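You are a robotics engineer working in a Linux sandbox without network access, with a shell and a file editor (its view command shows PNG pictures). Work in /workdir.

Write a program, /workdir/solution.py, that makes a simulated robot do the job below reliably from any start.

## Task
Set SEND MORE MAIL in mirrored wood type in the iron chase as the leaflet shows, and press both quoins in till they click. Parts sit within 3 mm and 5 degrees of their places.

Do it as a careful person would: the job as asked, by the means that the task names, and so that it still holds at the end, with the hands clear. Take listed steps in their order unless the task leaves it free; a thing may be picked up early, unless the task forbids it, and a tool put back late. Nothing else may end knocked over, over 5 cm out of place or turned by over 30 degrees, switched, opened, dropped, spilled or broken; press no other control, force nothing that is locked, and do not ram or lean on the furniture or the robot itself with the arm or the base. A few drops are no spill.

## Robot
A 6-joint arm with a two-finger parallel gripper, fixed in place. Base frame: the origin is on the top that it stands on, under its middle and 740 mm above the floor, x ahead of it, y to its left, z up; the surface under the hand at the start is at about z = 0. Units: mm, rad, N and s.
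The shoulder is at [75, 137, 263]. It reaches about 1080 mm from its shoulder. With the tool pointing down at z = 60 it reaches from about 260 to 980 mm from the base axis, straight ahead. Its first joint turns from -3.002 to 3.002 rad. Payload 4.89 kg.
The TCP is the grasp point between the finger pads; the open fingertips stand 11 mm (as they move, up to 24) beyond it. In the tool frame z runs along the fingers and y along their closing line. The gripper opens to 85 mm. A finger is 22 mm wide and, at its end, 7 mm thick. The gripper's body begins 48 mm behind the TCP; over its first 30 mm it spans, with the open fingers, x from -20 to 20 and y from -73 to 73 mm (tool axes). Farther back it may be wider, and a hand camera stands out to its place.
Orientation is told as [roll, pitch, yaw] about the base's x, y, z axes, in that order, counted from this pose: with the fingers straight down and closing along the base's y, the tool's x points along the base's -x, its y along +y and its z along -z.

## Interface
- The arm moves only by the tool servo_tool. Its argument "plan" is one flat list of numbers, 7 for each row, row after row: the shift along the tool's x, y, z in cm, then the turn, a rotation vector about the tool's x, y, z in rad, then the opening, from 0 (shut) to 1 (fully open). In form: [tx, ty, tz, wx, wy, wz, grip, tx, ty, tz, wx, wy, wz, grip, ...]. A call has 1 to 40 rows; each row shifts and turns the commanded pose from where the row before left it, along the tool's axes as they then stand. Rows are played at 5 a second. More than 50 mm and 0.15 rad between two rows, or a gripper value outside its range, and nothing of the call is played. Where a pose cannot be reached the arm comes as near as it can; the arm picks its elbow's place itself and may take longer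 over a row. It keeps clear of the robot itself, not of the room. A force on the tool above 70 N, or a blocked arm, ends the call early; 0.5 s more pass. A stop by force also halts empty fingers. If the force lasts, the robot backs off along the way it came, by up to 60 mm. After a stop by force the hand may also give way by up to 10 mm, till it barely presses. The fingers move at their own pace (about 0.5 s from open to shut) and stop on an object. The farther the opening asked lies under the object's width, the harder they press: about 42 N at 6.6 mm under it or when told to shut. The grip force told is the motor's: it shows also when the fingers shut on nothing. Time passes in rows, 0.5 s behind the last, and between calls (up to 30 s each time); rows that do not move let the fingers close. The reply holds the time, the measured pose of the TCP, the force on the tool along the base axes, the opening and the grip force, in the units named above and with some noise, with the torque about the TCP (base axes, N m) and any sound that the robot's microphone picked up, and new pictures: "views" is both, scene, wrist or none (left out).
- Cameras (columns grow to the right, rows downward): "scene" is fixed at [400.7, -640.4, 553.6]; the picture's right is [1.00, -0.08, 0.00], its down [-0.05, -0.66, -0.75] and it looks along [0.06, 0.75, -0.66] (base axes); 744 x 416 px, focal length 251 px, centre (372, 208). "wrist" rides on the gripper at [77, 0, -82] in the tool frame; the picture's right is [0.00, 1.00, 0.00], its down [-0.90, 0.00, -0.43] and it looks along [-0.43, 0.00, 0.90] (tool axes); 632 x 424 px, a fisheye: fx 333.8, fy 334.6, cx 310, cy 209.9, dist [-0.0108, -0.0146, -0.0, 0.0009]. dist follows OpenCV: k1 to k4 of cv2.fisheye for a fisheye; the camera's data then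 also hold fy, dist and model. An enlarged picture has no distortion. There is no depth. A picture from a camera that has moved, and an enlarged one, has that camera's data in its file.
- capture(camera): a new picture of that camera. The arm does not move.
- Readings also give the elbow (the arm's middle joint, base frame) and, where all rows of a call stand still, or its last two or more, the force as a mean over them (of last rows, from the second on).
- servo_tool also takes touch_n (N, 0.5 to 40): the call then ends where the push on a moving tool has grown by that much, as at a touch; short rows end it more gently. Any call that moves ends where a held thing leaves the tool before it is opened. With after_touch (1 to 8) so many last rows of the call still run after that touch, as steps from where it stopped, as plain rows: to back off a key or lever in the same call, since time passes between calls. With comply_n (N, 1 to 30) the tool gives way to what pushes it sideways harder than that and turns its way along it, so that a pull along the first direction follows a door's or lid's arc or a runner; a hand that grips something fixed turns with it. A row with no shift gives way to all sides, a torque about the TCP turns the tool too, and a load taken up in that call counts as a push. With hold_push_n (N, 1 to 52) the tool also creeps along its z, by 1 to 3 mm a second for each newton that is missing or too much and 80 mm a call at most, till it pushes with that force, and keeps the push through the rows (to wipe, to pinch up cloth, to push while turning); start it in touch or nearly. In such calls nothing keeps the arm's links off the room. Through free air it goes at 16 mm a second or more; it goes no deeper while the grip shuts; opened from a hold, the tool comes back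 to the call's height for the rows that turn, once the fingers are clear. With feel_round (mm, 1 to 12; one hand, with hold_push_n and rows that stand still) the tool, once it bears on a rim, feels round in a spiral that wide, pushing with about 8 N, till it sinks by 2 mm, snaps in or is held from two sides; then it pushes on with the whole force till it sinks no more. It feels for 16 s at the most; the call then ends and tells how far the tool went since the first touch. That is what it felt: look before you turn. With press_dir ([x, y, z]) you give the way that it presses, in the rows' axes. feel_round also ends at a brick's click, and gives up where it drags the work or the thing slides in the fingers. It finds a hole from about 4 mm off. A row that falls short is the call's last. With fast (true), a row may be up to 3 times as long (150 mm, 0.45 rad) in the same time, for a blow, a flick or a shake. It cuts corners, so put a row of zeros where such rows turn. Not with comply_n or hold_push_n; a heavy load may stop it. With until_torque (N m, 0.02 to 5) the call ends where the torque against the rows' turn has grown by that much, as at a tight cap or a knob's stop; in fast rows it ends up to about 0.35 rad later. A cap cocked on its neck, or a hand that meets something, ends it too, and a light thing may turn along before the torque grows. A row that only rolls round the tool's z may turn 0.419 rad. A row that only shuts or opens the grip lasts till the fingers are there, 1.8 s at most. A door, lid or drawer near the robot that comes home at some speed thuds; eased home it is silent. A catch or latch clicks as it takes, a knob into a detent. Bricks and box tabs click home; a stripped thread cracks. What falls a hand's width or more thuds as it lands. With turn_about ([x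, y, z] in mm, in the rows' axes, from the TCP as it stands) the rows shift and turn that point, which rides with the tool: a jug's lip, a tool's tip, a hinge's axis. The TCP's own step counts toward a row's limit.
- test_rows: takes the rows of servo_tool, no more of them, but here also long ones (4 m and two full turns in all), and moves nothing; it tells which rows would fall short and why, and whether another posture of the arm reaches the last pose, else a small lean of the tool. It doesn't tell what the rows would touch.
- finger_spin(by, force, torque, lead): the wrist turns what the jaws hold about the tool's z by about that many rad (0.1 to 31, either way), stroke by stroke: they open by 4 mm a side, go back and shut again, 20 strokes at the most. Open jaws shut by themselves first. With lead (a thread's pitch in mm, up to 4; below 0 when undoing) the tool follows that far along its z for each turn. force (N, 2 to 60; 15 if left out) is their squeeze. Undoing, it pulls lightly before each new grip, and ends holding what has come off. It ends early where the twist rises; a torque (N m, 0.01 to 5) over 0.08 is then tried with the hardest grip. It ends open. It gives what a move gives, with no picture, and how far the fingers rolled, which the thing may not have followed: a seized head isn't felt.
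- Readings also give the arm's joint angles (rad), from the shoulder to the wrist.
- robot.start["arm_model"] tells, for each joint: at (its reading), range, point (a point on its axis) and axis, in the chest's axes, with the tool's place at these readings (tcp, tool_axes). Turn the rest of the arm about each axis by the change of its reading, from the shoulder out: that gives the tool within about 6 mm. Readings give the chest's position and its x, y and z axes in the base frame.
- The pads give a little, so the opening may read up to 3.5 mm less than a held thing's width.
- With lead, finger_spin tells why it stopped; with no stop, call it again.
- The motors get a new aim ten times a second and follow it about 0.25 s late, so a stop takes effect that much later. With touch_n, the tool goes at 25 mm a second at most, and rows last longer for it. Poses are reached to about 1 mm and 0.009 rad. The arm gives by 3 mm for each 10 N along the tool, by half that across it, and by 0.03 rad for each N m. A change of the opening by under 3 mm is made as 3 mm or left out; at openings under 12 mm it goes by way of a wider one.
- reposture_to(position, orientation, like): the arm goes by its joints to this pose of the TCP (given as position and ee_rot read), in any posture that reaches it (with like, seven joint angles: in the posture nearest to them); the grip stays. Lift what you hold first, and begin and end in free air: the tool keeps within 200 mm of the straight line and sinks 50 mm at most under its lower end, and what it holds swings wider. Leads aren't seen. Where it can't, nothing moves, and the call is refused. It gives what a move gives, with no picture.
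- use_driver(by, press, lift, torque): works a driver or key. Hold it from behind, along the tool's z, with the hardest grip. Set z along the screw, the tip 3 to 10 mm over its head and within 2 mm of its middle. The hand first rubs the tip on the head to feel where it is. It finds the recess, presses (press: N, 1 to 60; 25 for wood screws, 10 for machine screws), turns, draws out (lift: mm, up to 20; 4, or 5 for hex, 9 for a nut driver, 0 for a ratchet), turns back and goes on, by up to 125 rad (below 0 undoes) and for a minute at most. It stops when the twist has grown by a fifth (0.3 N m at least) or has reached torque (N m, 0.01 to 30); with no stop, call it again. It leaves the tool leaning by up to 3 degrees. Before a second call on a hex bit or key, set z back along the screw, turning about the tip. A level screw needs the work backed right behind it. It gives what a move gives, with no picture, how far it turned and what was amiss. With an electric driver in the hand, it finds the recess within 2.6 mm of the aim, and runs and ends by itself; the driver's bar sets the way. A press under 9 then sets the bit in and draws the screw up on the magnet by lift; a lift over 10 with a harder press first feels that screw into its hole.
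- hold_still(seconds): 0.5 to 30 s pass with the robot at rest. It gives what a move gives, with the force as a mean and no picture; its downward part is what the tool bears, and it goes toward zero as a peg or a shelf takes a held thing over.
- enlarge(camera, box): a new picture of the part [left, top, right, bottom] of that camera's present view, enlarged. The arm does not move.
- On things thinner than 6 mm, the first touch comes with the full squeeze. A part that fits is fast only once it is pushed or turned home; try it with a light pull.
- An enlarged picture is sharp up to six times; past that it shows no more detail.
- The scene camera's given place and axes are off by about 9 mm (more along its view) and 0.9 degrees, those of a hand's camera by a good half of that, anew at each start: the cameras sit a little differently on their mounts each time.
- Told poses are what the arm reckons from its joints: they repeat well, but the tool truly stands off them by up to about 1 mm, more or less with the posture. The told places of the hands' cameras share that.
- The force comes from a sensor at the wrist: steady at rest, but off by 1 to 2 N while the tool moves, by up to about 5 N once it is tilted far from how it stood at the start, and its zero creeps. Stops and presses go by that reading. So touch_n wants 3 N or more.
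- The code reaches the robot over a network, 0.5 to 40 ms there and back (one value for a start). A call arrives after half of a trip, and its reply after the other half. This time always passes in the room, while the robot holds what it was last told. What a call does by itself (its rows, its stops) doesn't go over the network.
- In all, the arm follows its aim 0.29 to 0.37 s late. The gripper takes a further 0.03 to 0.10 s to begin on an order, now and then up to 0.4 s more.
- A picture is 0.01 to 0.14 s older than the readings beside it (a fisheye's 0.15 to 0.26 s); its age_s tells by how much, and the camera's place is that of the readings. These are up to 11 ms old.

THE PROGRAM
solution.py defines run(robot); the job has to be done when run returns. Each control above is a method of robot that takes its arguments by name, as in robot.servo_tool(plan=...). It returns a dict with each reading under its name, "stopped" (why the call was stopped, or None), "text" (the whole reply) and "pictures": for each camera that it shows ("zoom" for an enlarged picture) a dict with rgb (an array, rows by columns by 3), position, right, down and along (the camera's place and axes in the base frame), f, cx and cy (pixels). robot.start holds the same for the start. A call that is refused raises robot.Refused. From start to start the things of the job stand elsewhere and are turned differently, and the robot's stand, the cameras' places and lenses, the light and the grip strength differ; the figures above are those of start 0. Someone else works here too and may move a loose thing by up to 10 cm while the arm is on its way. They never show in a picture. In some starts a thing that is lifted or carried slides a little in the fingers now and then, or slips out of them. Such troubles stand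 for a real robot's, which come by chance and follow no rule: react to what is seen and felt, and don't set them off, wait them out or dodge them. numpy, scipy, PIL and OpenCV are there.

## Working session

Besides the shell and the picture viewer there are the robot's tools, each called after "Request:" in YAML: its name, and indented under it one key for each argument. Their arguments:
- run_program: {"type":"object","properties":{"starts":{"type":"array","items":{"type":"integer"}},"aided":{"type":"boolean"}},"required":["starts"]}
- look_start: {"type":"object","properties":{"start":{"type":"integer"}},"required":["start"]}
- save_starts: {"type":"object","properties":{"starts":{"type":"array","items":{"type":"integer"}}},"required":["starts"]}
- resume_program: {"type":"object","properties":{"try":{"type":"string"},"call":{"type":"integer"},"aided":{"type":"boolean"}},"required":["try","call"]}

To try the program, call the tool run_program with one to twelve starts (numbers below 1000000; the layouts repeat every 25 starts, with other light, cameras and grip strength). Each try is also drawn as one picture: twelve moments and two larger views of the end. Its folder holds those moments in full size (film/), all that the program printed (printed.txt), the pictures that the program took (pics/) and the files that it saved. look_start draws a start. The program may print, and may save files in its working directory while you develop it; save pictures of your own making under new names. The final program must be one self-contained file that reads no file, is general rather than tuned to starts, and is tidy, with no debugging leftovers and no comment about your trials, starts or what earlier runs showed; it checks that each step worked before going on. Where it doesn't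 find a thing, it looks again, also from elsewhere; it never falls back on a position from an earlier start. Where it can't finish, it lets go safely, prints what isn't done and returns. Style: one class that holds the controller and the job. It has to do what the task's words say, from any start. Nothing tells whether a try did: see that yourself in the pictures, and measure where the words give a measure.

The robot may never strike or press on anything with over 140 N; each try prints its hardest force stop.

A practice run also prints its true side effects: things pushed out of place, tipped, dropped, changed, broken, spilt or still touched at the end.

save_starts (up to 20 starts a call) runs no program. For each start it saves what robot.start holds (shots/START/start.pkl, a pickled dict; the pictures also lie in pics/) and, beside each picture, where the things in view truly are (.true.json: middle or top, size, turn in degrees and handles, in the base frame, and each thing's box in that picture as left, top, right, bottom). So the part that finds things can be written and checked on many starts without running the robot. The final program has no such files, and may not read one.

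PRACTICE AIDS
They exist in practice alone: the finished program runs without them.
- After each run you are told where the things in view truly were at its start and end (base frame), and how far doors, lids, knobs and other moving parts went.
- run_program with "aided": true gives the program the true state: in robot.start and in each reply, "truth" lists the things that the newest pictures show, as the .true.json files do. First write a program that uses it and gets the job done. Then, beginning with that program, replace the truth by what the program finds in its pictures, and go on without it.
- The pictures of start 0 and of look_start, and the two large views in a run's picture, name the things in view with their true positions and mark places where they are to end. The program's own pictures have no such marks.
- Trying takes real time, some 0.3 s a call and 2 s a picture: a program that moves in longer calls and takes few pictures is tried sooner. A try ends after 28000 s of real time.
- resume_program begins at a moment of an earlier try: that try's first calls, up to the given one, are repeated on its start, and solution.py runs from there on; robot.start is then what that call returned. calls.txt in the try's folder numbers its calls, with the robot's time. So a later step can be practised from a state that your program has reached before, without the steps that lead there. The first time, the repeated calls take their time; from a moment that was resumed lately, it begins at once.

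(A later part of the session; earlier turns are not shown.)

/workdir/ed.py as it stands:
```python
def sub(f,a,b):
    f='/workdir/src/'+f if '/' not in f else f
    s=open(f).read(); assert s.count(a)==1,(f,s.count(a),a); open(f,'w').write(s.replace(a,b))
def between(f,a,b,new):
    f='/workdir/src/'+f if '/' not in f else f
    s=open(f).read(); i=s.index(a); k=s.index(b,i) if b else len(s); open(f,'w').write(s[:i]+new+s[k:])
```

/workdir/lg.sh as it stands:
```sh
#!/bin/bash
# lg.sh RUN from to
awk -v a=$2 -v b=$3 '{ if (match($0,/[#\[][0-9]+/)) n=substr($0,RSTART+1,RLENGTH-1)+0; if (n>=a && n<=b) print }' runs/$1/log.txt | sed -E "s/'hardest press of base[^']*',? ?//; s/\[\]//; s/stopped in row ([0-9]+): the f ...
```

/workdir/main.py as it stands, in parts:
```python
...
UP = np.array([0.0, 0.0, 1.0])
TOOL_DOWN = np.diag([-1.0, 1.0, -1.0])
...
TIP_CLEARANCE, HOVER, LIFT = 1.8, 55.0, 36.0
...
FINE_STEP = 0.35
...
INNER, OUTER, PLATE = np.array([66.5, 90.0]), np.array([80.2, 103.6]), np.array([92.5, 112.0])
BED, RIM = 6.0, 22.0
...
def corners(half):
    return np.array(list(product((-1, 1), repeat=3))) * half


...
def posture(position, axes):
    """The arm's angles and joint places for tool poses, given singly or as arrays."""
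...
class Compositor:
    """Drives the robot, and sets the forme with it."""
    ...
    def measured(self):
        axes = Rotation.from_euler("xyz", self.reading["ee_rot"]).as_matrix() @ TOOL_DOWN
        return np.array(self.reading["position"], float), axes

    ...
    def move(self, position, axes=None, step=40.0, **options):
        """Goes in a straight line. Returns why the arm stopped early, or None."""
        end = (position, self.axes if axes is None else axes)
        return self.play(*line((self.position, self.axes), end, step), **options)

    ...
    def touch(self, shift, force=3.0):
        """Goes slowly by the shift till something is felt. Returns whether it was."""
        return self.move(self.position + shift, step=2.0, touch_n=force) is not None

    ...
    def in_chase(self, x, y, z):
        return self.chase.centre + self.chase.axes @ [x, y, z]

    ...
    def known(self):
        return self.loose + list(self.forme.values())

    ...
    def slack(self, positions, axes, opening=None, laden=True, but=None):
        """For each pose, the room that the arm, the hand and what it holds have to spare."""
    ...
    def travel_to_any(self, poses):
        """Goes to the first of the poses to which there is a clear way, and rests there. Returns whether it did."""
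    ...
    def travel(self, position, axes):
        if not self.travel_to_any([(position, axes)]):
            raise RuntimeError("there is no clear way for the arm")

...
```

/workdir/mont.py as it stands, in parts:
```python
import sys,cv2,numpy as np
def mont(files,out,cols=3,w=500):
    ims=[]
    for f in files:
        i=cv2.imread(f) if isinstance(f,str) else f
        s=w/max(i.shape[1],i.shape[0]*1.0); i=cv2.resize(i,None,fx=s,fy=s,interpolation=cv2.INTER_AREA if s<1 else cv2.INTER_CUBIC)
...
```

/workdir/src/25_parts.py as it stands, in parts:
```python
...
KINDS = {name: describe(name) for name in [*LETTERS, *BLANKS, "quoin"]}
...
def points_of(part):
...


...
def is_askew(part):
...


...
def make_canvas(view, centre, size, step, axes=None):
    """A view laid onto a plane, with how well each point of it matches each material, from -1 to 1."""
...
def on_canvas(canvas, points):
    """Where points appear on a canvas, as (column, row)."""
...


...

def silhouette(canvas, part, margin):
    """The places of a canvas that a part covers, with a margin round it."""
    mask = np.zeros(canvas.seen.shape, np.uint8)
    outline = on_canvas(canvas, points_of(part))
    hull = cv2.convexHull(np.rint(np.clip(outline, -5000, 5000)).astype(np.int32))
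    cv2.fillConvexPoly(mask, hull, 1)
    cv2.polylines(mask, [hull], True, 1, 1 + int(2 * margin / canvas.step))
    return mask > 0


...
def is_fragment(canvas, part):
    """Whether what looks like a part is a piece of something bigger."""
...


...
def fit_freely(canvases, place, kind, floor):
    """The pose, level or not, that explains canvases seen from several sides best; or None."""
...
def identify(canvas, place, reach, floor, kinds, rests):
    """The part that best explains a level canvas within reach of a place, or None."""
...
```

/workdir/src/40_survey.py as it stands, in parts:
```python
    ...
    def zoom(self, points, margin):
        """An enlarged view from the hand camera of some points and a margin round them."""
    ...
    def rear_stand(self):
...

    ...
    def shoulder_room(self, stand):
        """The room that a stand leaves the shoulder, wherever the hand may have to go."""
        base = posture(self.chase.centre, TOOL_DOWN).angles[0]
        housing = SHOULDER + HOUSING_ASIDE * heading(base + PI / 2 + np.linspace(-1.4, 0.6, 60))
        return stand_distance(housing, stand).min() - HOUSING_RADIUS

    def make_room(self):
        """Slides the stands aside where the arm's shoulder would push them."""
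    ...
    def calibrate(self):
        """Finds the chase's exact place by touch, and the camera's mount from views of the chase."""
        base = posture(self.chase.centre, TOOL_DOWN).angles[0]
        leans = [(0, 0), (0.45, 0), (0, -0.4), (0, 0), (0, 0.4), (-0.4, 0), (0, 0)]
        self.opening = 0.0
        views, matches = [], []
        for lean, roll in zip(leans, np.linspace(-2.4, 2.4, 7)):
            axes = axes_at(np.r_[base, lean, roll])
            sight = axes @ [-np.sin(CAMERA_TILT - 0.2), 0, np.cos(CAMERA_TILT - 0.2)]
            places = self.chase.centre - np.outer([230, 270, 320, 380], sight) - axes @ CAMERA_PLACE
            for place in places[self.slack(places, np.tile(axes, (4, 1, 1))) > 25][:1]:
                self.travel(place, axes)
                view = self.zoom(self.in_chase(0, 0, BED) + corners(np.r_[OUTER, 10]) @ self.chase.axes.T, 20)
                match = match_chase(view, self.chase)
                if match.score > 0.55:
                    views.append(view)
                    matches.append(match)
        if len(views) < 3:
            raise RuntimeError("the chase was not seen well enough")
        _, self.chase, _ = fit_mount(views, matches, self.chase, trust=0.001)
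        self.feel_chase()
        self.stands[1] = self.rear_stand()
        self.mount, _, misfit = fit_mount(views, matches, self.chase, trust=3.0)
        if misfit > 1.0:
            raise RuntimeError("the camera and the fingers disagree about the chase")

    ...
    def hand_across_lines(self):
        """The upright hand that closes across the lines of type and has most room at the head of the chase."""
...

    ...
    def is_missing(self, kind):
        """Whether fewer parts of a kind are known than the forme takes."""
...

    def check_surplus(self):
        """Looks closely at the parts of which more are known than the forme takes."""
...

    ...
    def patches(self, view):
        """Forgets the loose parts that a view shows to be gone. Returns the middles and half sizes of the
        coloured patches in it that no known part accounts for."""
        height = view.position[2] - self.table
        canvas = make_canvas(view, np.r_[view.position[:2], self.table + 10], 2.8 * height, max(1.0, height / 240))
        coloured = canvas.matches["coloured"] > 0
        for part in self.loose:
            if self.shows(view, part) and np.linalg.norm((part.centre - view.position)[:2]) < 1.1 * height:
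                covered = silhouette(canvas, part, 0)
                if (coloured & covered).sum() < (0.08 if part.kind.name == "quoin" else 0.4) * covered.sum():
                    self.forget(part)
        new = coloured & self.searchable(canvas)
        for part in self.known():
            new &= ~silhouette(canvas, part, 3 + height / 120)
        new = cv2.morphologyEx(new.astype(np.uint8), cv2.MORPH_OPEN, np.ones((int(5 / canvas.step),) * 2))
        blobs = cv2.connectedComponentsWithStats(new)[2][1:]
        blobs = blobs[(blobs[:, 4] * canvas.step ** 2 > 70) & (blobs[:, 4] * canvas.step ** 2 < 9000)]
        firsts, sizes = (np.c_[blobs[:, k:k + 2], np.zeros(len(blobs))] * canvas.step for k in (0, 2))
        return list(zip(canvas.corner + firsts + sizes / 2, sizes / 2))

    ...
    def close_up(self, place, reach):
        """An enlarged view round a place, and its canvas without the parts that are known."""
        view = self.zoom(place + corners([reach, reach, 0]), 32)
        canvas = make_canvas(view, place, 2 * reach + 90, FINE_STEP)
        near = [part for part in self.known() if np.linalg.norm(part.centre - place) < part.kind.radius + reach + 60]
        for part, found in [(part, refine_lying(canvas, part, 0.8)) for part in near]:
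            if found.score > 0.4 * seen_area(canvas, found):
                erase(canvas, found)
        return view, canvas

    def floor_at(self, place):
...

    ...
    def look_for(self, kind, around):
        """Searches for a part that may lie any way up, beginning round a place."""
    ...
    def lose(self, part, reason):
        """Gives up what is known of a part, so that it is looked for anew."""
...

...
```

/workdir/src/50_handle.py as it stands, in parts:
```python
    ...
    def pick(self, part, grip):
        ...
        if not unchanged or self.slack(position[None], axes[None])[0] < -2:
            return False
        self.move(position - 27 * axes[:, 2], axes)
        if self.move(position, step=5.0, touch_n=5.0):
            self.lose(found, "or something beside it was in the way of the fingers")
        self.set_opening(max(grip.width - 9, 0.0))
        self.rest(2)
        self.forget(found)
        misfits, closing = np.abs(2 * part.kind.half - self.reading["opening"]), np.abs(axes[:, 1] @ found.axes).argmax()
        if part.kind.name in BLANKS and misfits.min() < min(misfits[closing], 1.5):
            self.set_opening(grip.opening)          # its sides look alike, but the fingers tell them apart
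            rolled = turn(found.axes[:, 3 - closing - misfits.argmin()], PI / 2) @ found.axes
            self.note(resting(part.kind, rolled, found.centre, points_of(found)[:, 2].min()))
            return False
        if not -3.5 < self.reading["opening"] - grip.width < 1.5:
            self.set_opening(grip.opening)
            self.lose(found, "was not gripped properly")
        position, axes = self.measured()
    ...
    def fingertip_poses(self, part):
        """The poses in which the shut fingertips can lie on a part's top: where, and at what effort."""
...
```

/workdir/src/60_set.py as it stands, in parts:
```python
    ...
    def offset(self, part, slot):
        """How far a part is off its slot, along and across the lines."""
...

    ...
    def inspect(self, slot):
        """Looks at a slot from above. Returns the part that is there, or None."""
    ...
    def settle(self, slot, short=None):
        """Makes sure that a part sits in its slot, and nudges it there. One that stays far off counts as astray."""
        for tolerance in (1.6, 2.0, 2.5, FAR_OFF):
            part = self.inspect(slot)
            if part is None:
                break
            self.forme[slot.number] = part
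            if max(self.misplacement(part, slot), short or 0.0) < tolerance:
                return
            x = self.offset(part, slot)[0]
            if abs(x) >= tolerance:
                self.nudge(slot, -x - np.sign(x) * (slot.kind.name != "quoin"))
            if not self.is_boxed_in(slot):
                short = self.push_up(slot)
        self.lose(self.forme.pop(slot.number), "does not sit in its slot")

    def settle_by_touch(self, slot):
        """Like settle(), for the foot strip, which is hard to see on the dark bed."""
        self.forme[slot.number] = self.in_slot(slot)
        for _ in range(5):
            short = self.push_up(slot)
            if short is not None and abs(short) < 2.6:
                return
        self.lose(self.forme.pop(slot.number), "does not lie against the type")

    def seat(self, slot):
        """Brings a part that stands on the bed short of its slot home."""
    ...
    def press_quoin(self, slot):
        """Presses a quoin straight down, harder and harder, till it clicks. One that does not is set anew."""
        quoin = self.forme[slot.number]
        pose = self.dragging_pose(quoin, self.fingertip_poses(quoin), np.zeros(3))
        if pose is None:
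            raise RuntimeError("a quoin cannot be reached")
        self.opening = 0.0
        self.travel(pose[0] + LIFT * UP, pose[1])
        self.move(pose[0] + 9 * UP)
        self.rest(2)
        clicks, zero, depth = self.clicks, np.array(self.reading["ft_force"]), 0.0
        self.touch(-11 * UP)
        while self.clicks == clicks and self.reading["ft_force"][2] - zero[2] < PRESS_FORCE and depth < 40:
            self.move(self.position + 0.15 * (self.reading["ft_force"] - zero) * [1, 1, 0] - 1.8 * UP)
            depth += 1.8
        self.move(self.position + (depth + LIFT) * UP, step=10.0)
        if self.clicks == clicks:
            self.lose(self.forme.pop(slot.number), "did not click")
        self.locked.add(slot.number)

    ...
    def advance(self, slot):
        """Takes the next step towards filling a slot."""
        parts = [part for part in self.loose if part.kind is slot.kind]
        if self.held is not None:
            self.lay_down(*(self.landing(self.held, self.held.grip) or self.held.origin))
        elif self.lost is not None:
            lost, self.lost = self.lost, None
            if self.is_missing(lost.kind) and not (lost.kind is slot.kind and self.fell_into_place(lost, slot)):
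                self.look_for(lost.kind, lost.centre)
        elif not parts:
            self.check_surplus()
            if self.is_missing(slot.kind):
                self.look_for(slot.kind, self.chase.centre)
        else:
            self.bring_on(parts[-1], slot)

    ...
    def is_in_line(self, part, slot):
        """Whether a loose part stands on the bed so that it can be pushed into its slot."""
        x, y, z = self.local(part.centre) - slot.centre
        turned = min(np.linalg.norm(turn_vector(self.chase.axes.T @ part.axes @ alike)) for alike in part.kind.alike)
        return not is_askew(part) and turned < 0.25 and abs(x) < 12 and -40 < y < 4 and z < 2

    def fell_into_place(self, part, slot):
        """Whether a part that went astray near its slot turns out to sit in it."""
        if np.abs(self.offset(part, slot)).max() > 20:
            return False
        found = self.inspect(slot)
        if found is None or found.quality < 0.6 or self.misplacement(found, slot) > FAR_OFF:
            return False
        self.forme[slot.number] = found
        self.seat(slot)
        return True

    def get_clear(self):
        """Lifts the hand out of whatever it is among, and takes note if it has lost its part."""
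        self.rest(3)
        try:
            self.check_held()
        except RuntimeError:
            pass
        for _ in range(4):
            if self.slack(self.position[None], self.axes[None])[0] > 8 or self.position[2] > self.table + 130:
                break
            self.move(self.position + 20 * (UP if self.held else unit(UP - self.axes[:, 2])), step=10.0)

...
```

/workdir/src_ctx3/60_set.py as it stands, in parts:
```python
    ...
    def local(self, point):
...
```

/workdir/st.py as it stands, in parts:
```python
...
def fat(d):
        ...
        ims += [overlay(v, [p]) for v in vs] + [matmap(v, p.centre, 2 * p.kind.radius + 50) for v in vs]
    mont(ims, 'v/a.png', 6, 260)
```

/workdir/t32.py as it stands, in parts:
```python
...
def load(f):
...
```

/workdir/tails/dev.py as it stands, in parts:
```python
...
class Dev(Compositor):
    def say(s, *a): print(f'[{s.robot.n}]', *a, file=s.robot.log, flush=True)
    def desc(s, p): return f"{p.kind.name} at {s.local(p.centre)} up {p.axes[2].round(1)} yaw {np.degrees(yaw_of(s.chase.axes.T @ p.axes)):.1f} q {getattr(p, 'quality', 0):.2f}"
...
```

View /workdir/v/a.png

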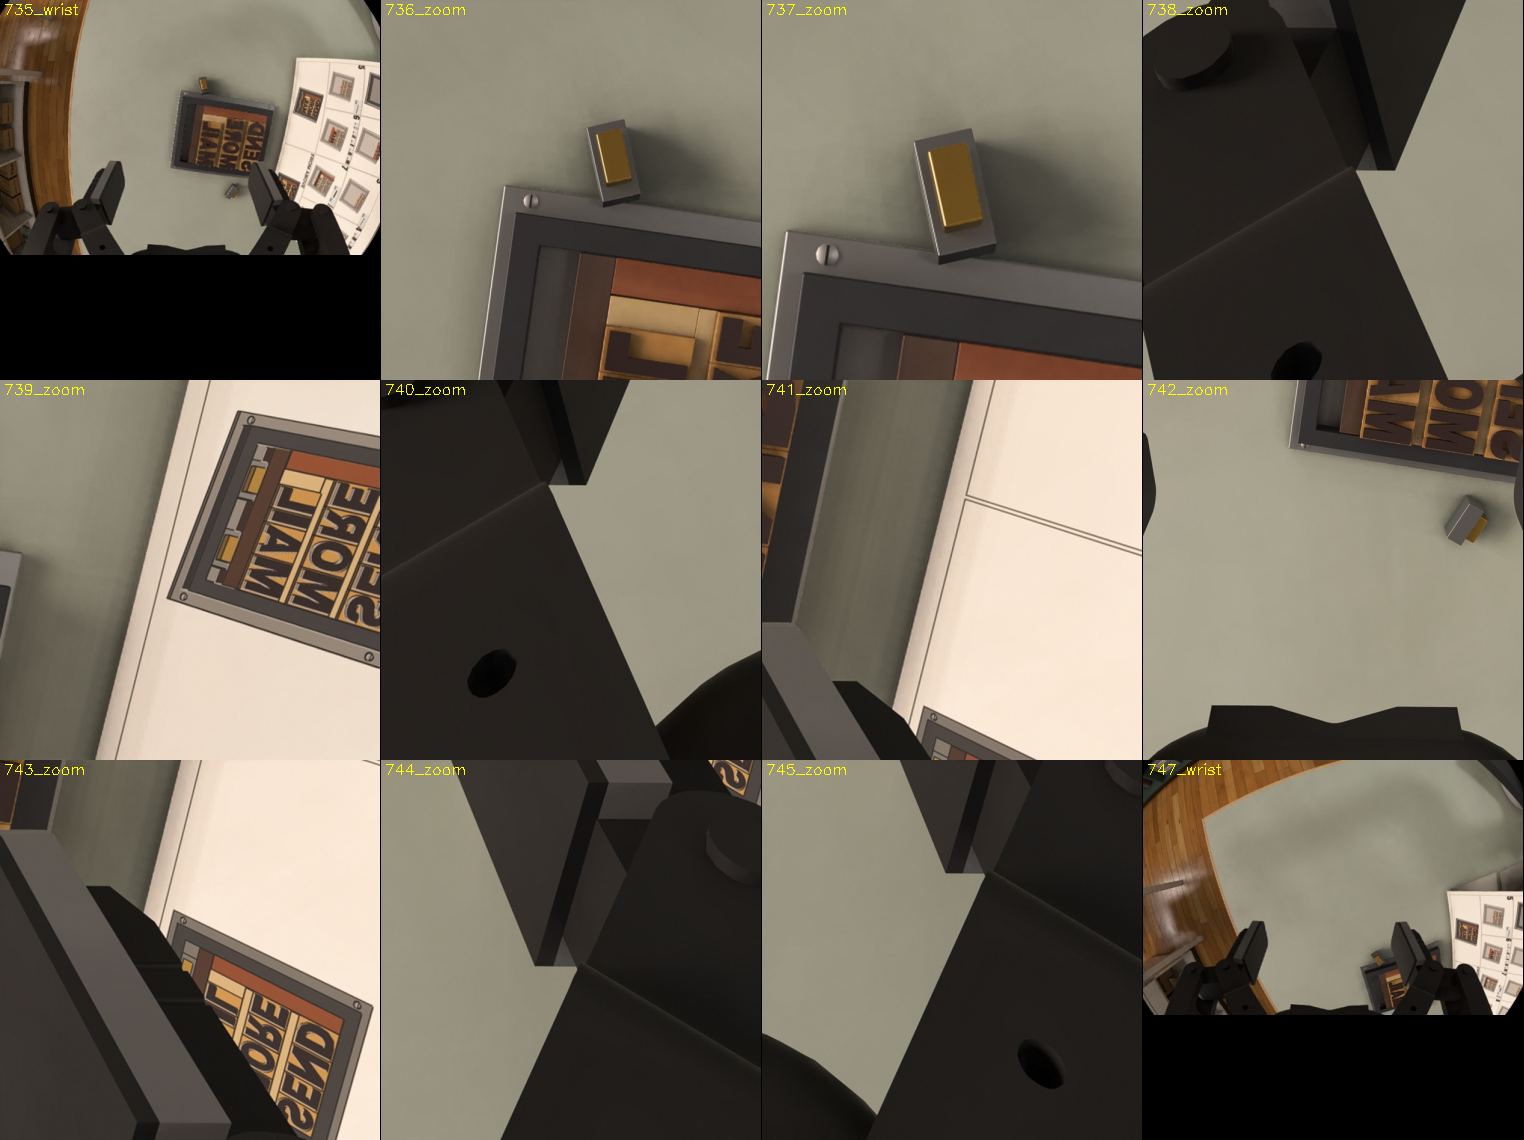

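```bash
cd /workdir; ./lg.sh 044_start27 660 1620 210 | grep "^\[" | grep -v "check\|FILL" | sed -E 's/ TRUE.*//; s/\(array.*//' | head -90
```

```text
[667] INJECT foot strip [-0.9 -73.1 71.7]
[668] TROUBLE the foot strip slipped out of the fingers
[672] INSPECT foot strip off [0. -16. 0.] yaw 0.7 q 1.0
[692] STUDY foot strip at [0.9 -76.2 14. ] up [0. 0. 1.] yaw 0.5 q 1.00 -> foot strip at [0.5 -76.5 14. ] up [0. 0. 1.] yaw -0.5 q 0.90 False
[707] TROUBLE the arm was stopped on its way: a link of the arm has no room
[729] STUDY foot strip at [2.8 -78.9 14. ] up [0. 0. 1.] yaw 0.5 q 0.99 -> foot strip at [0.7 -76.7 14. ] up [0. 0. 1.] yaw 0.2 q 0.86 False
[763] STUDY foot strip at [-228.5 151.2 8. ] up [0. 0. 1.] yaw 63.1 q 0.48 -> foot strip at [-196.6 291.6 65.5] up [-1. -0. -0.] yaw -37.1 q 0.00 False 
[771] STUDY foot strip at [273.6 -171. 8. ] up [0. 0. 1.] yaw 32.6 q 0.30 -> None None None
[815] STUDY foot strip at [-309.3 -19.1 8. ] up [0. 0. 1.] yaw 45.0 q 0.47 -> None None None
[828] STUDY foot strip at [-396.5 145. 8. ] up [0. 0. 1.] yaw 125.1 q 0.29 -> None None None
[844] STUDY foot strip at [1.9 -78.2 14. ] up [0. 0. 1.] yaw 0.9 q 0.99 -> foot strip at [0.2 -76.6 14. ] up [0. 0. 1.] yaw 0.3 q 0.88 False
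[874] STUDY foot strip at [-225.7 147.5 8. ] up [0. 0. 1.] yaw 62.5 q 0.53 -> foot strip at [-150. 277.5 65.5] up [-1. -0. 0.] yaw 67.1 q 0.00 False 
[892] STUDY foot strip at [-52.9 -145.5 8. ] up [0. 0. 1.] yaw 120.7 q 0.27 -> None None None
[916] STUDY foot strip at [-337.2 -2.4 8. ] up [0. 0. 1.] yaw 41.3 q 0.50 -> None None None
[939] STUDY foot strip at [0.4 -77.8 14. ] up [0. 0. 1.] yaw 0.5 q 1.00 -> foot strip at [0.6 -76.2 14. ] up [0. 0. 1.] yaw -0.9 q 0.90 False
[963] STUDY foot strip at [315.8 -93.6 8. ] up [0. 0. 1.] yaw 36.7 q 0.26 -> None None None
[985] STUDY foot strip at [81.7 -196. 8. ] up [0. 0. 1.] yaw -44.3 q 0.29 -> None None None
[1013] STUDY foot strip at [-275.9 -9.6 8. ] up [0. 0. 1.] yaw 48.1 q 0.34 -> None None None
[1029] STUDY foot strip at [353.3 -193.1 8. ] up [0. 0. 1.] yaw 107.0 q 0.34 -> None None None
[1049] STUDY foot strip at [-280.9 -352.1 8. ] up [0. 0. 1.] yaw -6.7 q 0.27 -> None None None
[1077] STUDY foot strip at [0.2 -77.6 14. ] up [0. 0. 1.] yaw 0.2 q 1.00 -> foot strip at [1.6 -76.6 14. ] up [0. 0. 1.] yaw -0.1 q 0.90 False
[1104] STUDY foot strip at [325.2 -86.6 8. ] up [0. 0. 1.] yaw 36.7 q 0.26 -> None None None
[1121] STUDY foot strip at [29.1 -221.5 8. ] up [0. 0. 1.] yaw 1.9 q 0.61 -> None None None
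[1141] STUDY foot strip at [-89. -63.3 8. ] up [0. 0. 1.] yaw 123.7 q 0.53 -> foot strip at [1.3 -75.4 16. ] up [-0.1 0.5 0.8] yaw 2.9 q 0.86 True
[1141] note foot strip at [1.3 -75.4 16. ] up [-0.1 0.5 0.8] yaw 2.9 q 0.86
[1141] grip foot strip at [1.3 -75.4 16. ] up [-0.1 0.5 0.8] yaw 2.9 q 0.86 None 0.0s
[1141] DRAG [2.2 -79.5 47.2] [-4.6 11.1 0. ] [-20.2 0. 0. -65.1]
[1147] note foot strip at [-3.5 -64. 16. ] up [-0.1 0.5 0.8] yaw 2.9 q 0.86
[1147] TROUBLE the foot strip has to be looked at anew
[1150] INSPECT foot strip off [-0.5 -7.9 0. ] yaw 4.9 q 0.97
[1170] STUDY foot strip at [1. -67.5 14. ] up [0. 0. 1.] yaw 5.0 q 0.98 -> foot strip at [0.5 -69.2 14. ] up [0. 0. 1.] yaw 4.0 q 0.92 False
[1170] note foot strip at [0.5 -69.2 14. ] up [0. 0. 1.] yaw 4.0 q 0.92
[1170] grip foot strip at [0.5 -69.2 14. ] up [0. 0. 1.] yaw 4.0 q 0.92 None 0.5s
[1175] short None
[1180] short -1.2
[1180] grip quoin at [199.5 -174.3 9. ] up [0. 1. 0.] yaw 32.7 q 0.91 
[1182] note quoin at [199.4 -175. 9. ] up [0. 1. 0.] yaw 32.4 q 0.70
[1192] note quoin at [-209.4 -17.5 9. ] up [-0. 1. 0.] yaw 44.9 q 0.00
[1193] grip quoin at [-209.4 -17.5 9. ] up [-0. 1. 0.] yaw 44.9 q 0.00 
[1195] note quoin at [-210.1 -16.9 9. ] up [-0. 1. 0.] yaw 44.9 q 0.84
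[1205] note quoin at [-210.7 -17.4 7. ] up [-0. 0. 1.] yaw 22.4 q 0.00
[1206] grip quoin at [-210.7 -17.4 7. ] up [-0. 0. 1.] yaw 22.4 q 0.00 
[1208] note quoin at [-209.7 -18.2 7. ] up [-0. 0. 1.] yaw 21.3 q 0.53
[1218] INJECT quoin [33.3 -80.3 77.6]
[1219] TROUBLE the quoin slipped out of the fingers
[1223] INSPECT quoin off [9.5 -0.6 0. ] yaw 0.0 q 0.66
[1270] STUDY quoin at [38.9 -93.6 15. ] up [0. 1. 0.] yaw 178.6 q 0.60 -> quoin at [60.6 -95.4 21. ] up [0. 0. -1.] yaw 3.2 q 0.72 False 
[1320] grip quoin at [137.7 -10.4 9. ] up [0. 1. 0.] yaw -104.1 q 0.85 
[1323] note quoin at [137.7 -10.5 9. ] up [0. 1. 0.] yaw -104.1 q 0.85
[1333] note quoin at [-210.3 -17.8 7. ] up [0. 0. 1.] yaw -135.3 q 0.00
[1334] grip quoin at [-210.3 -17.8 7. ] up [0. 0. 1.] yaw -135.3 q 0.00 
[1336] note quoin at [-209.8 -17.1 7. ] up [0. 0. 1.] yaw -135.3 q 0.50
[1346] INJECT quoin [32.1 -81. 77.5]
[1347] TROUBLE the quoin slipped out of the fingers
[1351] INSPECT quoin off [9.7 1.6 0. ] yaw -0.6 q 0.75
[1375] STUDY quoin at [36.5 -172.6 7. ] up [0. 0. 1.] yaw 9.7 q 0.69 -> quoin at [35.8 -171.9 7. ] up [0. 0. 1.] yaw 8.6 q 0.53 False 
[1375] note quoin at [35.8 -171.9 7. ] up [0. 0. 1.] yaw 8.6 q 0.53
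[1375] grip quoin at [35.8 -171.9 7. ] up [0. 0. 1.] yaw 8.6 q 0.53 
[1377] note quoin at [36.3 -172.6 7. ] up [0. 0. 1.] yaw 9.7 q 0.61
[1411] TROUBLE the quoin does not go into its gap
[1417] note quoin at [-209.3 -17.8 7. ] up [-0. -0. 1.] yaw 0.1 q 0.00
[1418] grip quoin at [-209.3 -17.8 7. ] up [-0. -0. 1.] yaw 0.1 q 0.00 
[1420] note quoin at [-209.3 -19. 7. ] up [-0. -0. 1.] yaw 0.4 q 0.55
[1429] INJECT quoin [34.3 -80.5 82.1]
[1431] TROUBLE the quoin slipped out of the fingers
[1434] INSPECT quoin off [9.8 -0.9 0. ] yaw -2.3 q 0.62
[1458] STUDY quoin at [33. -64.2 15. ] up [0. 1. 0.] yaw 179.7 q 0.95 -> quoin at [35.6 -63.7 33.8] up [0. 1. 0.2] yaw 178.6 q 0.90 True
[1458] note quoin at [35.6 -63.7 33.8] up [0. 1. 0.2] yaw 178.6 q 0.90
[1458] grip quoin at [35.6 -63.7 33.8] up [0. 1. 0.2] yaw 178.6 q 0.90 
[1460] note quoin at [33.6 -63.3 33.8] up [0. 1. 0.2] yaw 177.4 q 0.94
[1470] note quoin at [-210.2 -16.6 9. ] up [-0. 1. -0.] yaw -158.1 q 0.00
[1471] grip quoin at [-210.2 -16.6 9. ] up [-0. 1. -0.] yaw -158.1 q 0.00 
[1473] note quoin at [-208.4 -17. 9. ] up [-0. 1. -0.] yaw -158.1 q 0.86
[1483] note quoin at [-209.7 -17.9 7. ] up [-0. 0. 1.] yaw -135.0 q 0.00
[1484] grip quoin at [-209.7 -17.9 7. ] up [-0. 0. 1.] yaw -135.0 q 0.00 
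[1486] note quoin at [-210. -17.6 7. ] up [-0. 0. 1.] yaw -135.0 q 0.51
[1495] INJECT quoin [33.4 -81.2 81.9]
[1497] TROUBLE the quoin slipped out of the fingers
[1500] INSPECT quoin off [10.6 0.8 0. ] yaw -0.6 q 0.7
[1520] STUDY quoin at [90.3 138.2 15. ] up [0. 0. -1.] yaw -21.2 q 0.56 -> quoin at [89.3 139.9 15. ] up [-0. -0. -1.] yaw -2.4 q 0.52 False 
[1538] STUDY quoin at [35.5 -94.1 15. ] up [0. 1. 0.] yaw 170.2 q 0.54 -> quoin at [71.4 -86.6 21. ] up [0. 0. -1.] yaw 64.5 q 0.72 False
```

```bash
cd /workdir && ./lg.sh 044_start27 703 708 330; python3 - <<'EOF'
import re
s=open('/workdir/st.py').read().replace("mont(ims, 'v/a.png', 6, 260)","mont(ims, 'v/a.png', 8, 200)")
open('/workdir/st.py','w').write(s)
EOF
python3 st.py runs/044_start27/d0692_study.pkl runs/044_start27/d1170_study.pkl runs/044_start27/d1270_study.pkl runs/044_start27/d1538_study.pkl runs/044_start25/d0732_study.pkl
```

```text
 #703 t1193 rows20 [-277.9 367.7 177.9] F [0.3, -0.2, 1.2] op 85.1 0.1 
 #704 enlarge
 #705 t1202 rows37 [-294.3 347.1 174. ] F [0.2, 0.2, 1.0] op 85.1 0.0 
 #706 enlarge
 #707 t1206 rows19 [-370.9 347.8 173.5] F [0.8, 0.5, 3.6] op 85.1 0.0 ["out of reach, approached as far as the arm can: row 14 (row 14: the arm would meet the robot's body; short by "]
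[707] TROUBLE the arm was stopped on its way: a link of the arm has no room
 #708 t1207 rows3 [-370.9 347.8 173.6] F [0.9, 0.2, 3.5] op 85.1 0.0 
[708] FILL 16 foot strip
```

View /workdir/v/a.png

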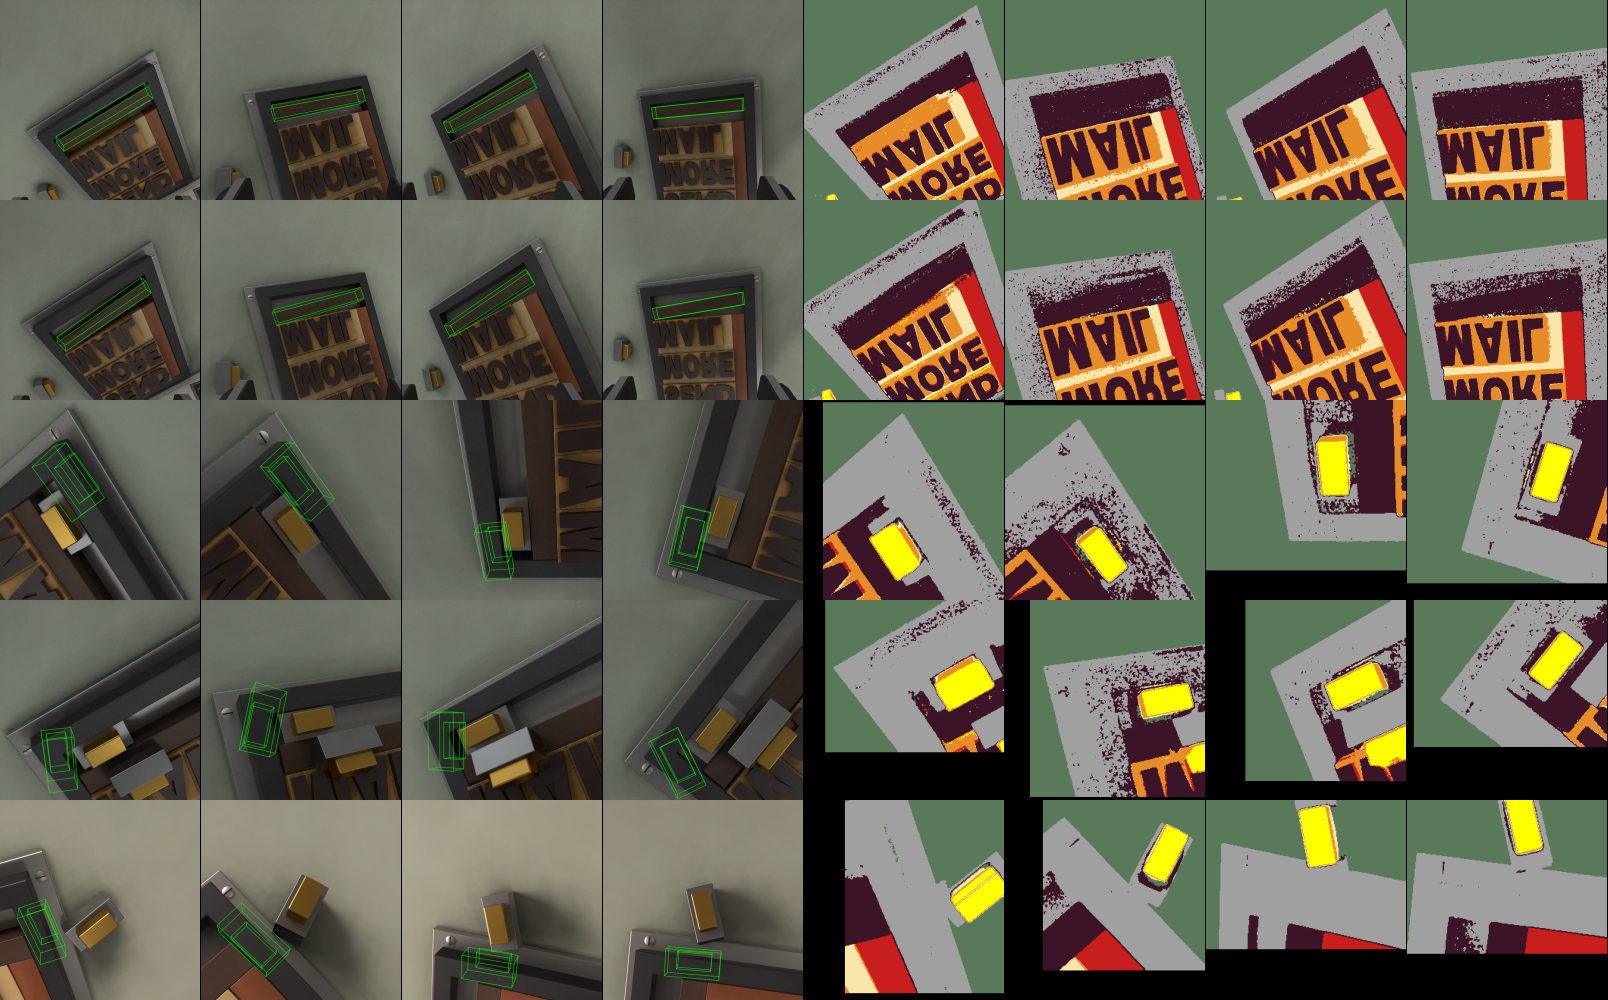

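```bash
cd /workdir && cp -r src src_ctx8a && cat > /tmp/e8.py <<'EOF'
import sys; sys.path.insert(0,'/workdir')
from ed import *
sub('25_parts.py','''def silhouette(canvas, part, margin):
    """The places of a canvas that a part covers, with a margin round it."""
    mask = np.zeros(canvas.seen.shape, np.uint8)
    outline = on_canvas(canvas, points_of(part))
    hull = cv2.convexHull(np.rint(np.clip(outline, -5000, 5000)).astype(np.int32))
''','''def silhouette(canvas, points, margin):
    """The places of a canvas that a thing with these corners covers, with a margin round it."""
    mask = np.zeros(canvas.seen.shape, np.uint8)
    hull = cv2.convexHull(np.rint(np.clip(on_canvas(canvas, points), -5000, 5000)).astype(np.int32))
''')
sub('40_survey.py','covered = silhouette(canvas, part, 0)','covered = silhouette(canvas, points_of(part), 0)')
sub('40_survey.py','new &= ~silhouette(canvas, part, 3 + height / 120)','new &= ~silhouette(canvas, points_of(part), 3 + height / 120)')
sub('40_survey.py','''        """An enlarged view round a place, and its canvas without the parts that are known."""
        view = self.zoom(place + corners([reach, reach, 0]), 32)
        canvas = make_canvas(view, place, 2 * reach + 90, FINE_STEP)
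''','''        """An enlarged view round a place, and its canvas without the chase's iron and the parts that are known."""
        view = self.zoom(place + corners([reach, reach, 0]), 32)
        canvas = make_canvas(view, place, 2 * reach + 90, FINE_STEP)
        chase = np.concatenate([corners(np.r_[PLATE, BED]), corners(np.r_[OUTER, RIM])]).clip([-np.inf, -np.inf, 0])
        iron = silhouette(canvas, self.chase.centre + chase @ self.chase.axes.T, 1.5)
        canvas.matches["steel"][iron] = canvas.matches["steel"][iron].clip(max=0.25)
''')
# calibration with little room
sub('40_survey.py','''        base = posture(self.chase.centre, TOOL_DOWN).angles[0]
        leans =''','''        if self.slack(self.in_chase(0, 0, 120)[None], self.hand_across_lines()[None], 0.0)[0] < 30:
            self.make_room()
        base = posture(self.chase.centre, TOOL_DOWN).angles[0]
        leans =''')
sub('40_survey.py','''            for place in places[self.slack(places, np.tile(axes, (4, 1, 1))) > 25][:1]:
                self.travel(place, axes)
''','''            room = self.slack(places, np.tile(axes, (4, 1, 1))).clip(max=25)
            if room.max() > 10 and self.travel_to_any([(places[room.argmax()], axes)]):
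''')
sub('40_survey.py','''        self.stands[1] = self.rear_stand()
        self.mount''','''        if not hasattr(self.stands[1], "home"):
            self.stands[1] = self.rear_stand()
        self.mount''')
between('60_set.py','    def fell_into_place(self, part, slot):','    def get_clear(self):','''    def fell_into_line(self, slot):
        """Seats a part that turns out to stand on the bed in line with its slot. Returns whether there is one."""
        found = self.inspect(slot)
        if found is None or found.quality < 0.55 or not self.is_in_line(found, slot) or not self.lies_flat(found):
            return False
        self.forme[slot.number] = found
        self.seat(slot)
        return True

    def lies_flat(self, part):
        """Feels on both halves of a part whether it is there, and no higher than it should be."""
        poses, axis = self.fingertip_poses(part), part.kind.half.argmax()
        if not len(poses.spots):
            return False
        self.opening = 0.0
        for side in (0.4, -0.4):
            best = np.argmin(poses.effort + np.abs(poses.spots @ part.axes[:, axis] - side * part.kind.half[axis]))
            self.travel(poses.positions[best] + LIFT * UP, poses.axes[best])
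            self.move(poses.positions[best] + 9 * UP, step=5.0, touch_n=3.0) or self.touch(-14 * UP)
            height = self.measured()[0][2] - poses.positions[best][2]
            self.move(self.position + LIFT * UP)
            if not -2.0 < height < 2.8:
                return False
        return True

''')
sub('60_set.py','''            lost, self.lost = self.lost, None
            if self.is_missing(lost.kind) and not (lost.kind is slot.kind and self.fell_into_place(lost, slot)):
                self.look_for(lost.kind, lost.centre)
        elif not parts:
            self.check_surplus()
            if self.is_missing(slot.kind):
''','''            lost, self.lost = self.lost, None
            near = lost.kind is slot.kind and np.abs(self.offset(lost, slot)).max() < 30 and not hasattr(lost, "stuck")
            if self.is_missing(lost.kind) and not (near and self.fell_into_line(slot)):
                self.look_for(lost.kind, lost.centre)
        elif not parts:
            self.check_surplus()
            if self.is_missing(slot.kind) and not self.fell_into_line(slot):
''')
sub('60_set.py','''        self.lose(self.forme.pop(slot.number), "does not sit in its slot")
''','''        self.unset(slot, "does not sit in its slot")

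    def unset(self, slot, reason):
        """Gives up on a part where it sits, so that it is looked at anew and set again."""
        self.lose(Record(**vars(self.forme.pop(slot.number)), stuck=True), reason)
''')
sub('60_set.py','''self.lose(self.forme.pop(slot.number), "does not lie against the type")''','''self.unset(slot, "does not lie against the type")''')
sub('60_set.py','''self.lose(self.forme.pop(slot.number), "did not click")''','''self.unset(slot, "did not click")''')
sub('60_set.py','''abs(x) < 12 and -40 < y < 4''','''abs(x) < 16 and -40 < y < 4''')
sub('50_handle.py','''        misfits, closing = np.abs(2 * part.kind.half - self.reading["opening"]), np.abs(axes[:, 1] @ found.axes).argmax()
''','''        misfits = np.abs(2 * part.kind.half - self.reading["opening"])
        closing = np.abs(axes[:, 1] @ found.axes).argmax()
''')
s=open('/workdir/tails/dev.py').read()
s+='''
def _lf(s, p): r = Compositor.lies_flat(s, p); s.say('FLAT', r, s.desc(p)); return r
Dev.lies_flat = _lf
'''
open('/workdir/tails/dev.py','w').write(s)
EOF
python3 /tmp/e8.py; ./build.sh tails/drops2.py; awk 'length>120{print FILENAME": "FNR": "length}' src/*.py
cat > t36.py <<'EOF'
# replay quoin/foot study dumps through the real close_up()
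from st import *
import glob
for f in sys.argv[1:]:
    d = pickle.load(open(f,'rb')); g = d['guess']; kind = KINDS[g.kind.name]
    if kind.name != 'quoin': continue
    j = Compositor.__new__(Compositor); j.chase = d['chase']; j.table = d['table']; j.loose = d['known']; j.forme = {}
    for p in j.loose: p.kind = KINDS[p.kind.name]
    place = np.r_[g.centre[:2], j.table + 14]; cs = []
    for v in d['views']:
        j.zoom = lambda *a: fat(v); cs.append(j.close_up(place, kind.radius)[1])
    one = identify(cs[-1], place, 32, j.floor_at(place), [kind], all_rests)
    p = fit_freely(cs, place, kind, j.floor_at(place))
    o = d['part']
    print(f[5:-10], 'old', o and (j.local(o.centre).round(), o.axes[2].round(1), round(o.quality, 2)), 'new', p and (j.local(p.centre).round(), p.axes[2].round(1), round(p.quality, 2), is_askew(p), [int(is_fragment(c, p)) for c in cs]), 'single', one and (j.local(one.centre).round(), round(one.quality, 2), int(is_fragment(cs[-1], one))), flush=True)
EOF
timeout 560 python3 t36.py runs/04[1-4]*/d*_study.pkl 2>&1 | sed 's/array//g; s/  */ /g' | cut -c1-220 | head -50
```

```text
041_start27/d1075 old (([149., -24., 9.]), ([ 0., -1., -0.]), np.float64(0.79)) new (([149., -24., 9.]), ([0., 1., 0.]), np.float64(0.79), False, [0, 0, 0]) single (([148., -24., 9.]), np.float64(0.81), 0)
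041_start30/d0899 old (([ -78., -161., 9.]), ([ 0., 1., -0.]), np.float64(0.84)) new (([ -78., -161., 9.]), ([ 0., 1., -0.]), np.float64(0.84), False, [0, 0, 0]) single (([ -78., -161., 9.]), np.float64(0.87), 0)
041_start30/d0924 old (([ -79., -160., 9.]), ([-0., 1., -0.]), np.float64(0.83)) new (([ -79., -160., 9.]), ([-0., 1., -0.]), np.float64(0.83), False, [0, 0, 0]) single (([ -79., -161., 9.]), np.float64(0.86), 0)
041_start30/d0944 old (([-133., -165., 9.]), ([-0., 1., -0.]), np.float64(0.85)) new (([-133., -165., 9.]), ([-0., 1., -0.]), np.float64(0.85), False, [0, 0, 0]) single (([-133., -166., 9.]), np.float64(0.86), 0)
041_start30/d0996 old (([362., 52., 9.]), ([-0., 1., 0.]), np.float64(0.84)) new (([362., 52., 9.]), ([-0., 1., 0.]), np.float64(0.84), False, [0, 0, 0]) single (([362., 52., 9.]), np.float64(0.85), 0)
041_start30/d1030 old (([208., 18., 9.]), ([-0., 1., -0.]), np.float64(0.85)) new (([208., 18., 9.]), ([ 0., 1., -0.]), np.float64(0.85), False, [0, 0, 0]) single (([208., 18., 9.]), np.float64(0.86), 0)
042_start34/d0951 old (([-174., -209., 9.]), ([ 0., 1., -0.]), np.float64(0.75)) new (([-174., -209., 9.]), ([ 0., 1., -0.]), np.float64(0.75), False, [0, 0, 0]) single (([-174., -210., 9.]), np.float64(0.83), 0)
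044_start25/d0732 old (([-76., -66., 15.]), ([ 0., -0., -1.]), np.float64(0.94)) new (([-110., -62., 7.]), ([0., 0., 1.]), np.float64(0.54), False, [0, 0, 0, 0]) single (([-110., -62., 7.]), np.float64(0.64), 0)
044_start25/d0876 old (([-76., -49., 15.]), ([ 0., 0., -1.]), np.float64(0.96)) new (([-109., -61., 11.]), ([0.2, 0. , 1. ]), np.float64(0.6), True, [0, 0, 0, 0]) single (([-110., -62., 7.]), np.float64(0.6), 0)
044_start25/d0933 old (([-76., -64., 15.]), ([ 0., 0., -1.]), np.float64(0.95)) new (([-110., -62., 7.]), ([0., 0., 1.]), np.float64(0.55), False, [0, 0, 0, 0]) single (([-110., -62., 7.]), np.float64(0.64), 0)
044_start25/d0951 old (([-76., -61., 15.]), ([-0., -0., -1.]), np.float64(0.95)) new (([-110., -62., 7.]), ([0., 0., 1.]), np.float64(0.53), False, [0, 0, 0, 0]) single (([-110., -62., 7.]), np.float64(0.6), 0)
044_start25/d1047 old (([-76., -66., 15.]), ([ 0., 0., -1.]), np.float64(0.94)) new (([-109., -62., 10.]), ([0.2, 0. , 1. ]), np.float64(0.57), True, [0, 0, 0, 0]) single (([-109., -62., 7.]), np.float64(0.58), 0)
044_start25/d1113 old None new None single None
044_start25/d1163 old (([-76., -59., 15.]), ([ 0., -0., -1.]), np.float64(0.95)) new (([-108., -62., 10.]), ([ 0.2, -0. , 1. ]), np.float64(0.59), True, [0, 0, 0, 0]) single (([-110., -62., 7.]), np.float64(0.61), 0)
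044_start25/d1223 old None new None single None
044_start25/d1270 old (([-77., -56., 15.]), ([ 0., 0., -1.]), np.float64(0.95)) new (([-109., -62., 10.]), ([ 0.2, -0. , 1. ]), np.float64(0.6), True, [0, 0, 0, 0]) single (([-110., -62., 7.]), np.float64(0.61), 0)
044_start25/d1364 old (([-76., -48., 15.]), ([-0., -0., -1.]), np.float64(0.94)) new (([-109., -61., 10.]), ([0.1, 0. , 1. ]), np.float64(0.57), True, [0, 0, 0, 0]) single (([-109., -62., 7.]), np.float64(0.6), 0)
044_start25/d1434 old (([-72., -84., 21.]), ([-0., -0., -1.]), np.float64(0.85)) new (([-108., -62., 10.]), ([ 0.2, -0. , 1. ]), np.float64(0.57), True, [0, 0, 0, 0]) single (([-108., -62., 13.]), np.float64(0.52), 0)
044_start25/d1451 old (([-75., -71., 15.]), ([ 0., 0., -1.]), np.float64(0.95)) new (([-110., -62., 7.]), ([0., 0., 1.]), np.float64(0.52), False, [0, 0, 0, 0]) single (([-110., -62., 7.]), np.float64(0.6), 0)
044_start25/d1492 old (([-78., -63., 15.]), ([ 0., 0., -1.]), np.float64(0.95)) new (([-108., -62., 11.]), ([0.2, 0. , 1. ]), np.float64(0.58), True, [0, 0, 0, 0]) single (([-110., -62., 7.]), np.float64(0.61), 0)
044_start25/d1534 old (([-77., -61., 15.]), ([ 0., 0., -1.]), np.float64(0.94)) new (([-109., -62., 7.]), ([-0., 0., 1.]), np.float64(0.55), False, [0, 0, 0, 0]) single (([-110., -62., 7.]), np.float64(0.64), 0)
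044_start25/d1550 old (([-75., -67., 15.]), ([ 0., -0., -1.]), np.float64(0.94)) new (([-109., -61., 10.]), ([0.1, 0. , 1. ]), np.float64(0.57), True, [0, 0, 0, 0]) single (([-110., -62., 7.]), np.float64(0.59), 0)
044_start25/d1626 old (([-77., -66., 15.]), ([ 0., 0., -1.]), np.float64(0.95)) new (([-109., -62., 7.]), ([0., 0., 1.]), np.float64(0.54), False, [0, 0, 0, 0]) single (([-110., -62., 7.]), np.float64(0.63), 0)
044_start25/d1644 old (([-76., -75., 15.]), ([ 0., 0., -1.]), np.float64(0.94)) new (([-108., -62., 11.]), ([0.2, 0. , 1. ]), np.float64(0.58), True, [0, 0, 0, 0]) single (([-110., -62., 7.]), np.float64(0.6), 0)
044_start25/d1724 old (([-76., -57., 15.]), ([ 0., 0., -1.]), np.float64(0.95)) new (([-110., -62., 7.]), ([ 0., -0., 1.]), np.float64(0.55), False, [0, 0, 0, 0]) single (([-110., -62., 7.]), np.float64(0.65), 0)
044_start25/d1742 old (([-76., -65., 15.]), ([ 0., 0., -1.]), np.float64(0.96)) new (([-110., -62., 7.]), ([0., 0., 1.]), np.float64(0.53), False, [0, 0, 0, 0]) single (([-110., -62., 7.]), np.float64(0.59), 0)
044_start25/d1825 old (([-77., -63., 15.]), ([ 0., 0., -1.]), np.float64(0.94)) new (([-109., -62., 7.]), ([-0., 0., 1.]), np.float64(0.55), False, [0, 0, 0, 0]) single (([-110., -63., 7.]), np.float64(0.63), 0)
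044_start25/d1843 old (([-76., -70., 15.]), ([ 0., 0., -1.]), np.float64(0.95)) new (([-109., -62., 10.]), ([0.2, 0. , 1. ]), np.float64(0.58), True, [0, 0, 0, 0]) single (([-110., -62., 7.]), np.float64(0.6), 0)
044_start27/d1270 old (([ 61., -95., 21.]), ([ 0., 0., -1.]), np.float64(0.72)) new (([ 43., -80., 13.]), ([0., 0., 1.]), np.float64(0.48), False, [0, 0, 0, 0]) single (([ 43., -80., 13.]), np.float64(0.5), 0)
044_start27/d1375 old (([ 36., -172., 7.]), ([0., 0., 1.]), np.float64(0.53)) new (([ 36., -172., 7.]), ([0., 0., 1.]), np.float64(0.53), False, [0, 0, 0, 0]) single (([ 36., -172., 7.]), np.float64(0.7), 0)
044_start27/d1458 old (([ 36., -64., 34.]), ([0. , 1. , 0.2]), np.float64(0.9)) new (([ 34., -66., 24.]), ([-1., -0., -0.]), np.float64(0.46), False, [1, 1, 1, 1]) single (([ 44., -80., 13.]), np.float64(0.52), 0)
044_start27/d1520 old (([ 89., 140., 15.]), ([-0., -0., -1.]), np.float64(0.52)) new (([ 89., 140., 15.]), ([-0., -0., -1.]), np.float64(0.52), False, [1, 1, 1, 1]) single None
044_start27/d1538 old (([ 71., -87., 21.]), ([ 0., 0., -1.]), np.float64(0.72)) new (([ 44., -80., 13.]), ([0., 0., 1.]), np.float64(0.51), False, [0, 0, 0, 0]) single (([ 44., -81., 13.]), np.float64(0.51), 0)
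044_start27/d1624 old (([ 42., -96., 15.]), ([0., 1., 0.]), np.float64(0.68)) new (([ 44., -80., 13.]), ([0., 0., 1.]), np.float64(0.51), False, [0, 0, 0, 0]) single (([ 43., -81., 13.]), np.float64(0.5), 0)
044_start27/d1639 old (([ 42., -95., 15.]), ([ 0., 1., -0.]), np.float64(0.68)) new (([ 44., -80., 13.]), ([0., 0., 1.]), np.float64(0.51), False, [0, 0, 0, 0]) single (([ 44., -81., 13.]), np.float64(0.49), 0)
044_start27/d1648 old None new (([ 75., 144., 15.]), ([ 0., 0., -1.]), np.float64(0.37), False, [1, 0, 0, 0, 0]) single None
044_start27/d1725 old (([ 42., -96., 15.]), ([ 0., 1., -0.]), np.float64(0.68)) new (([ 44., -81., 13.]), ([0., 0., 1.]), np.float64(0.52), False, [0, 0, 0, 0]) single (([ 43., -81., 13.]), np.float64(0.51), 0)
044_start27/d1740 old (([ 43., -95., 15.]), ([ 0., 1., -0.]), np.float64(0.68)) new (([ 44., -80., 13.]), ([0., 0., 1.]), np.float64(0.51), False, [0, 0, 0, 0]) single (([ 44., -81., 13.]), np.float64(0.5), 0)
044_start27/d1812 old None new None single None
044_start27/d1826 old (([ 42., -96., 15.]), ([ 0., 1., -0.]), np.float64(0.68)) new (([ 44., -80., 13.]), ([0., 0., 1.]), np.float64(0.52), False, [0, 0, 0, 0]) single (([ 44., -80., 13.]), np.float64(0.5), 0)
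044_start27/d1886 old (([ 71., -87., 21.]), ([ 0., 0., -1.]), np.float64(0.72)) new (([ 44., -80., 13.]), ([0., 0., 1.]), np.float64(0.51), False, [0, 0, 0, 0]) single (([ 44., -81., 13.]), np.float64(0.51), 0)
```

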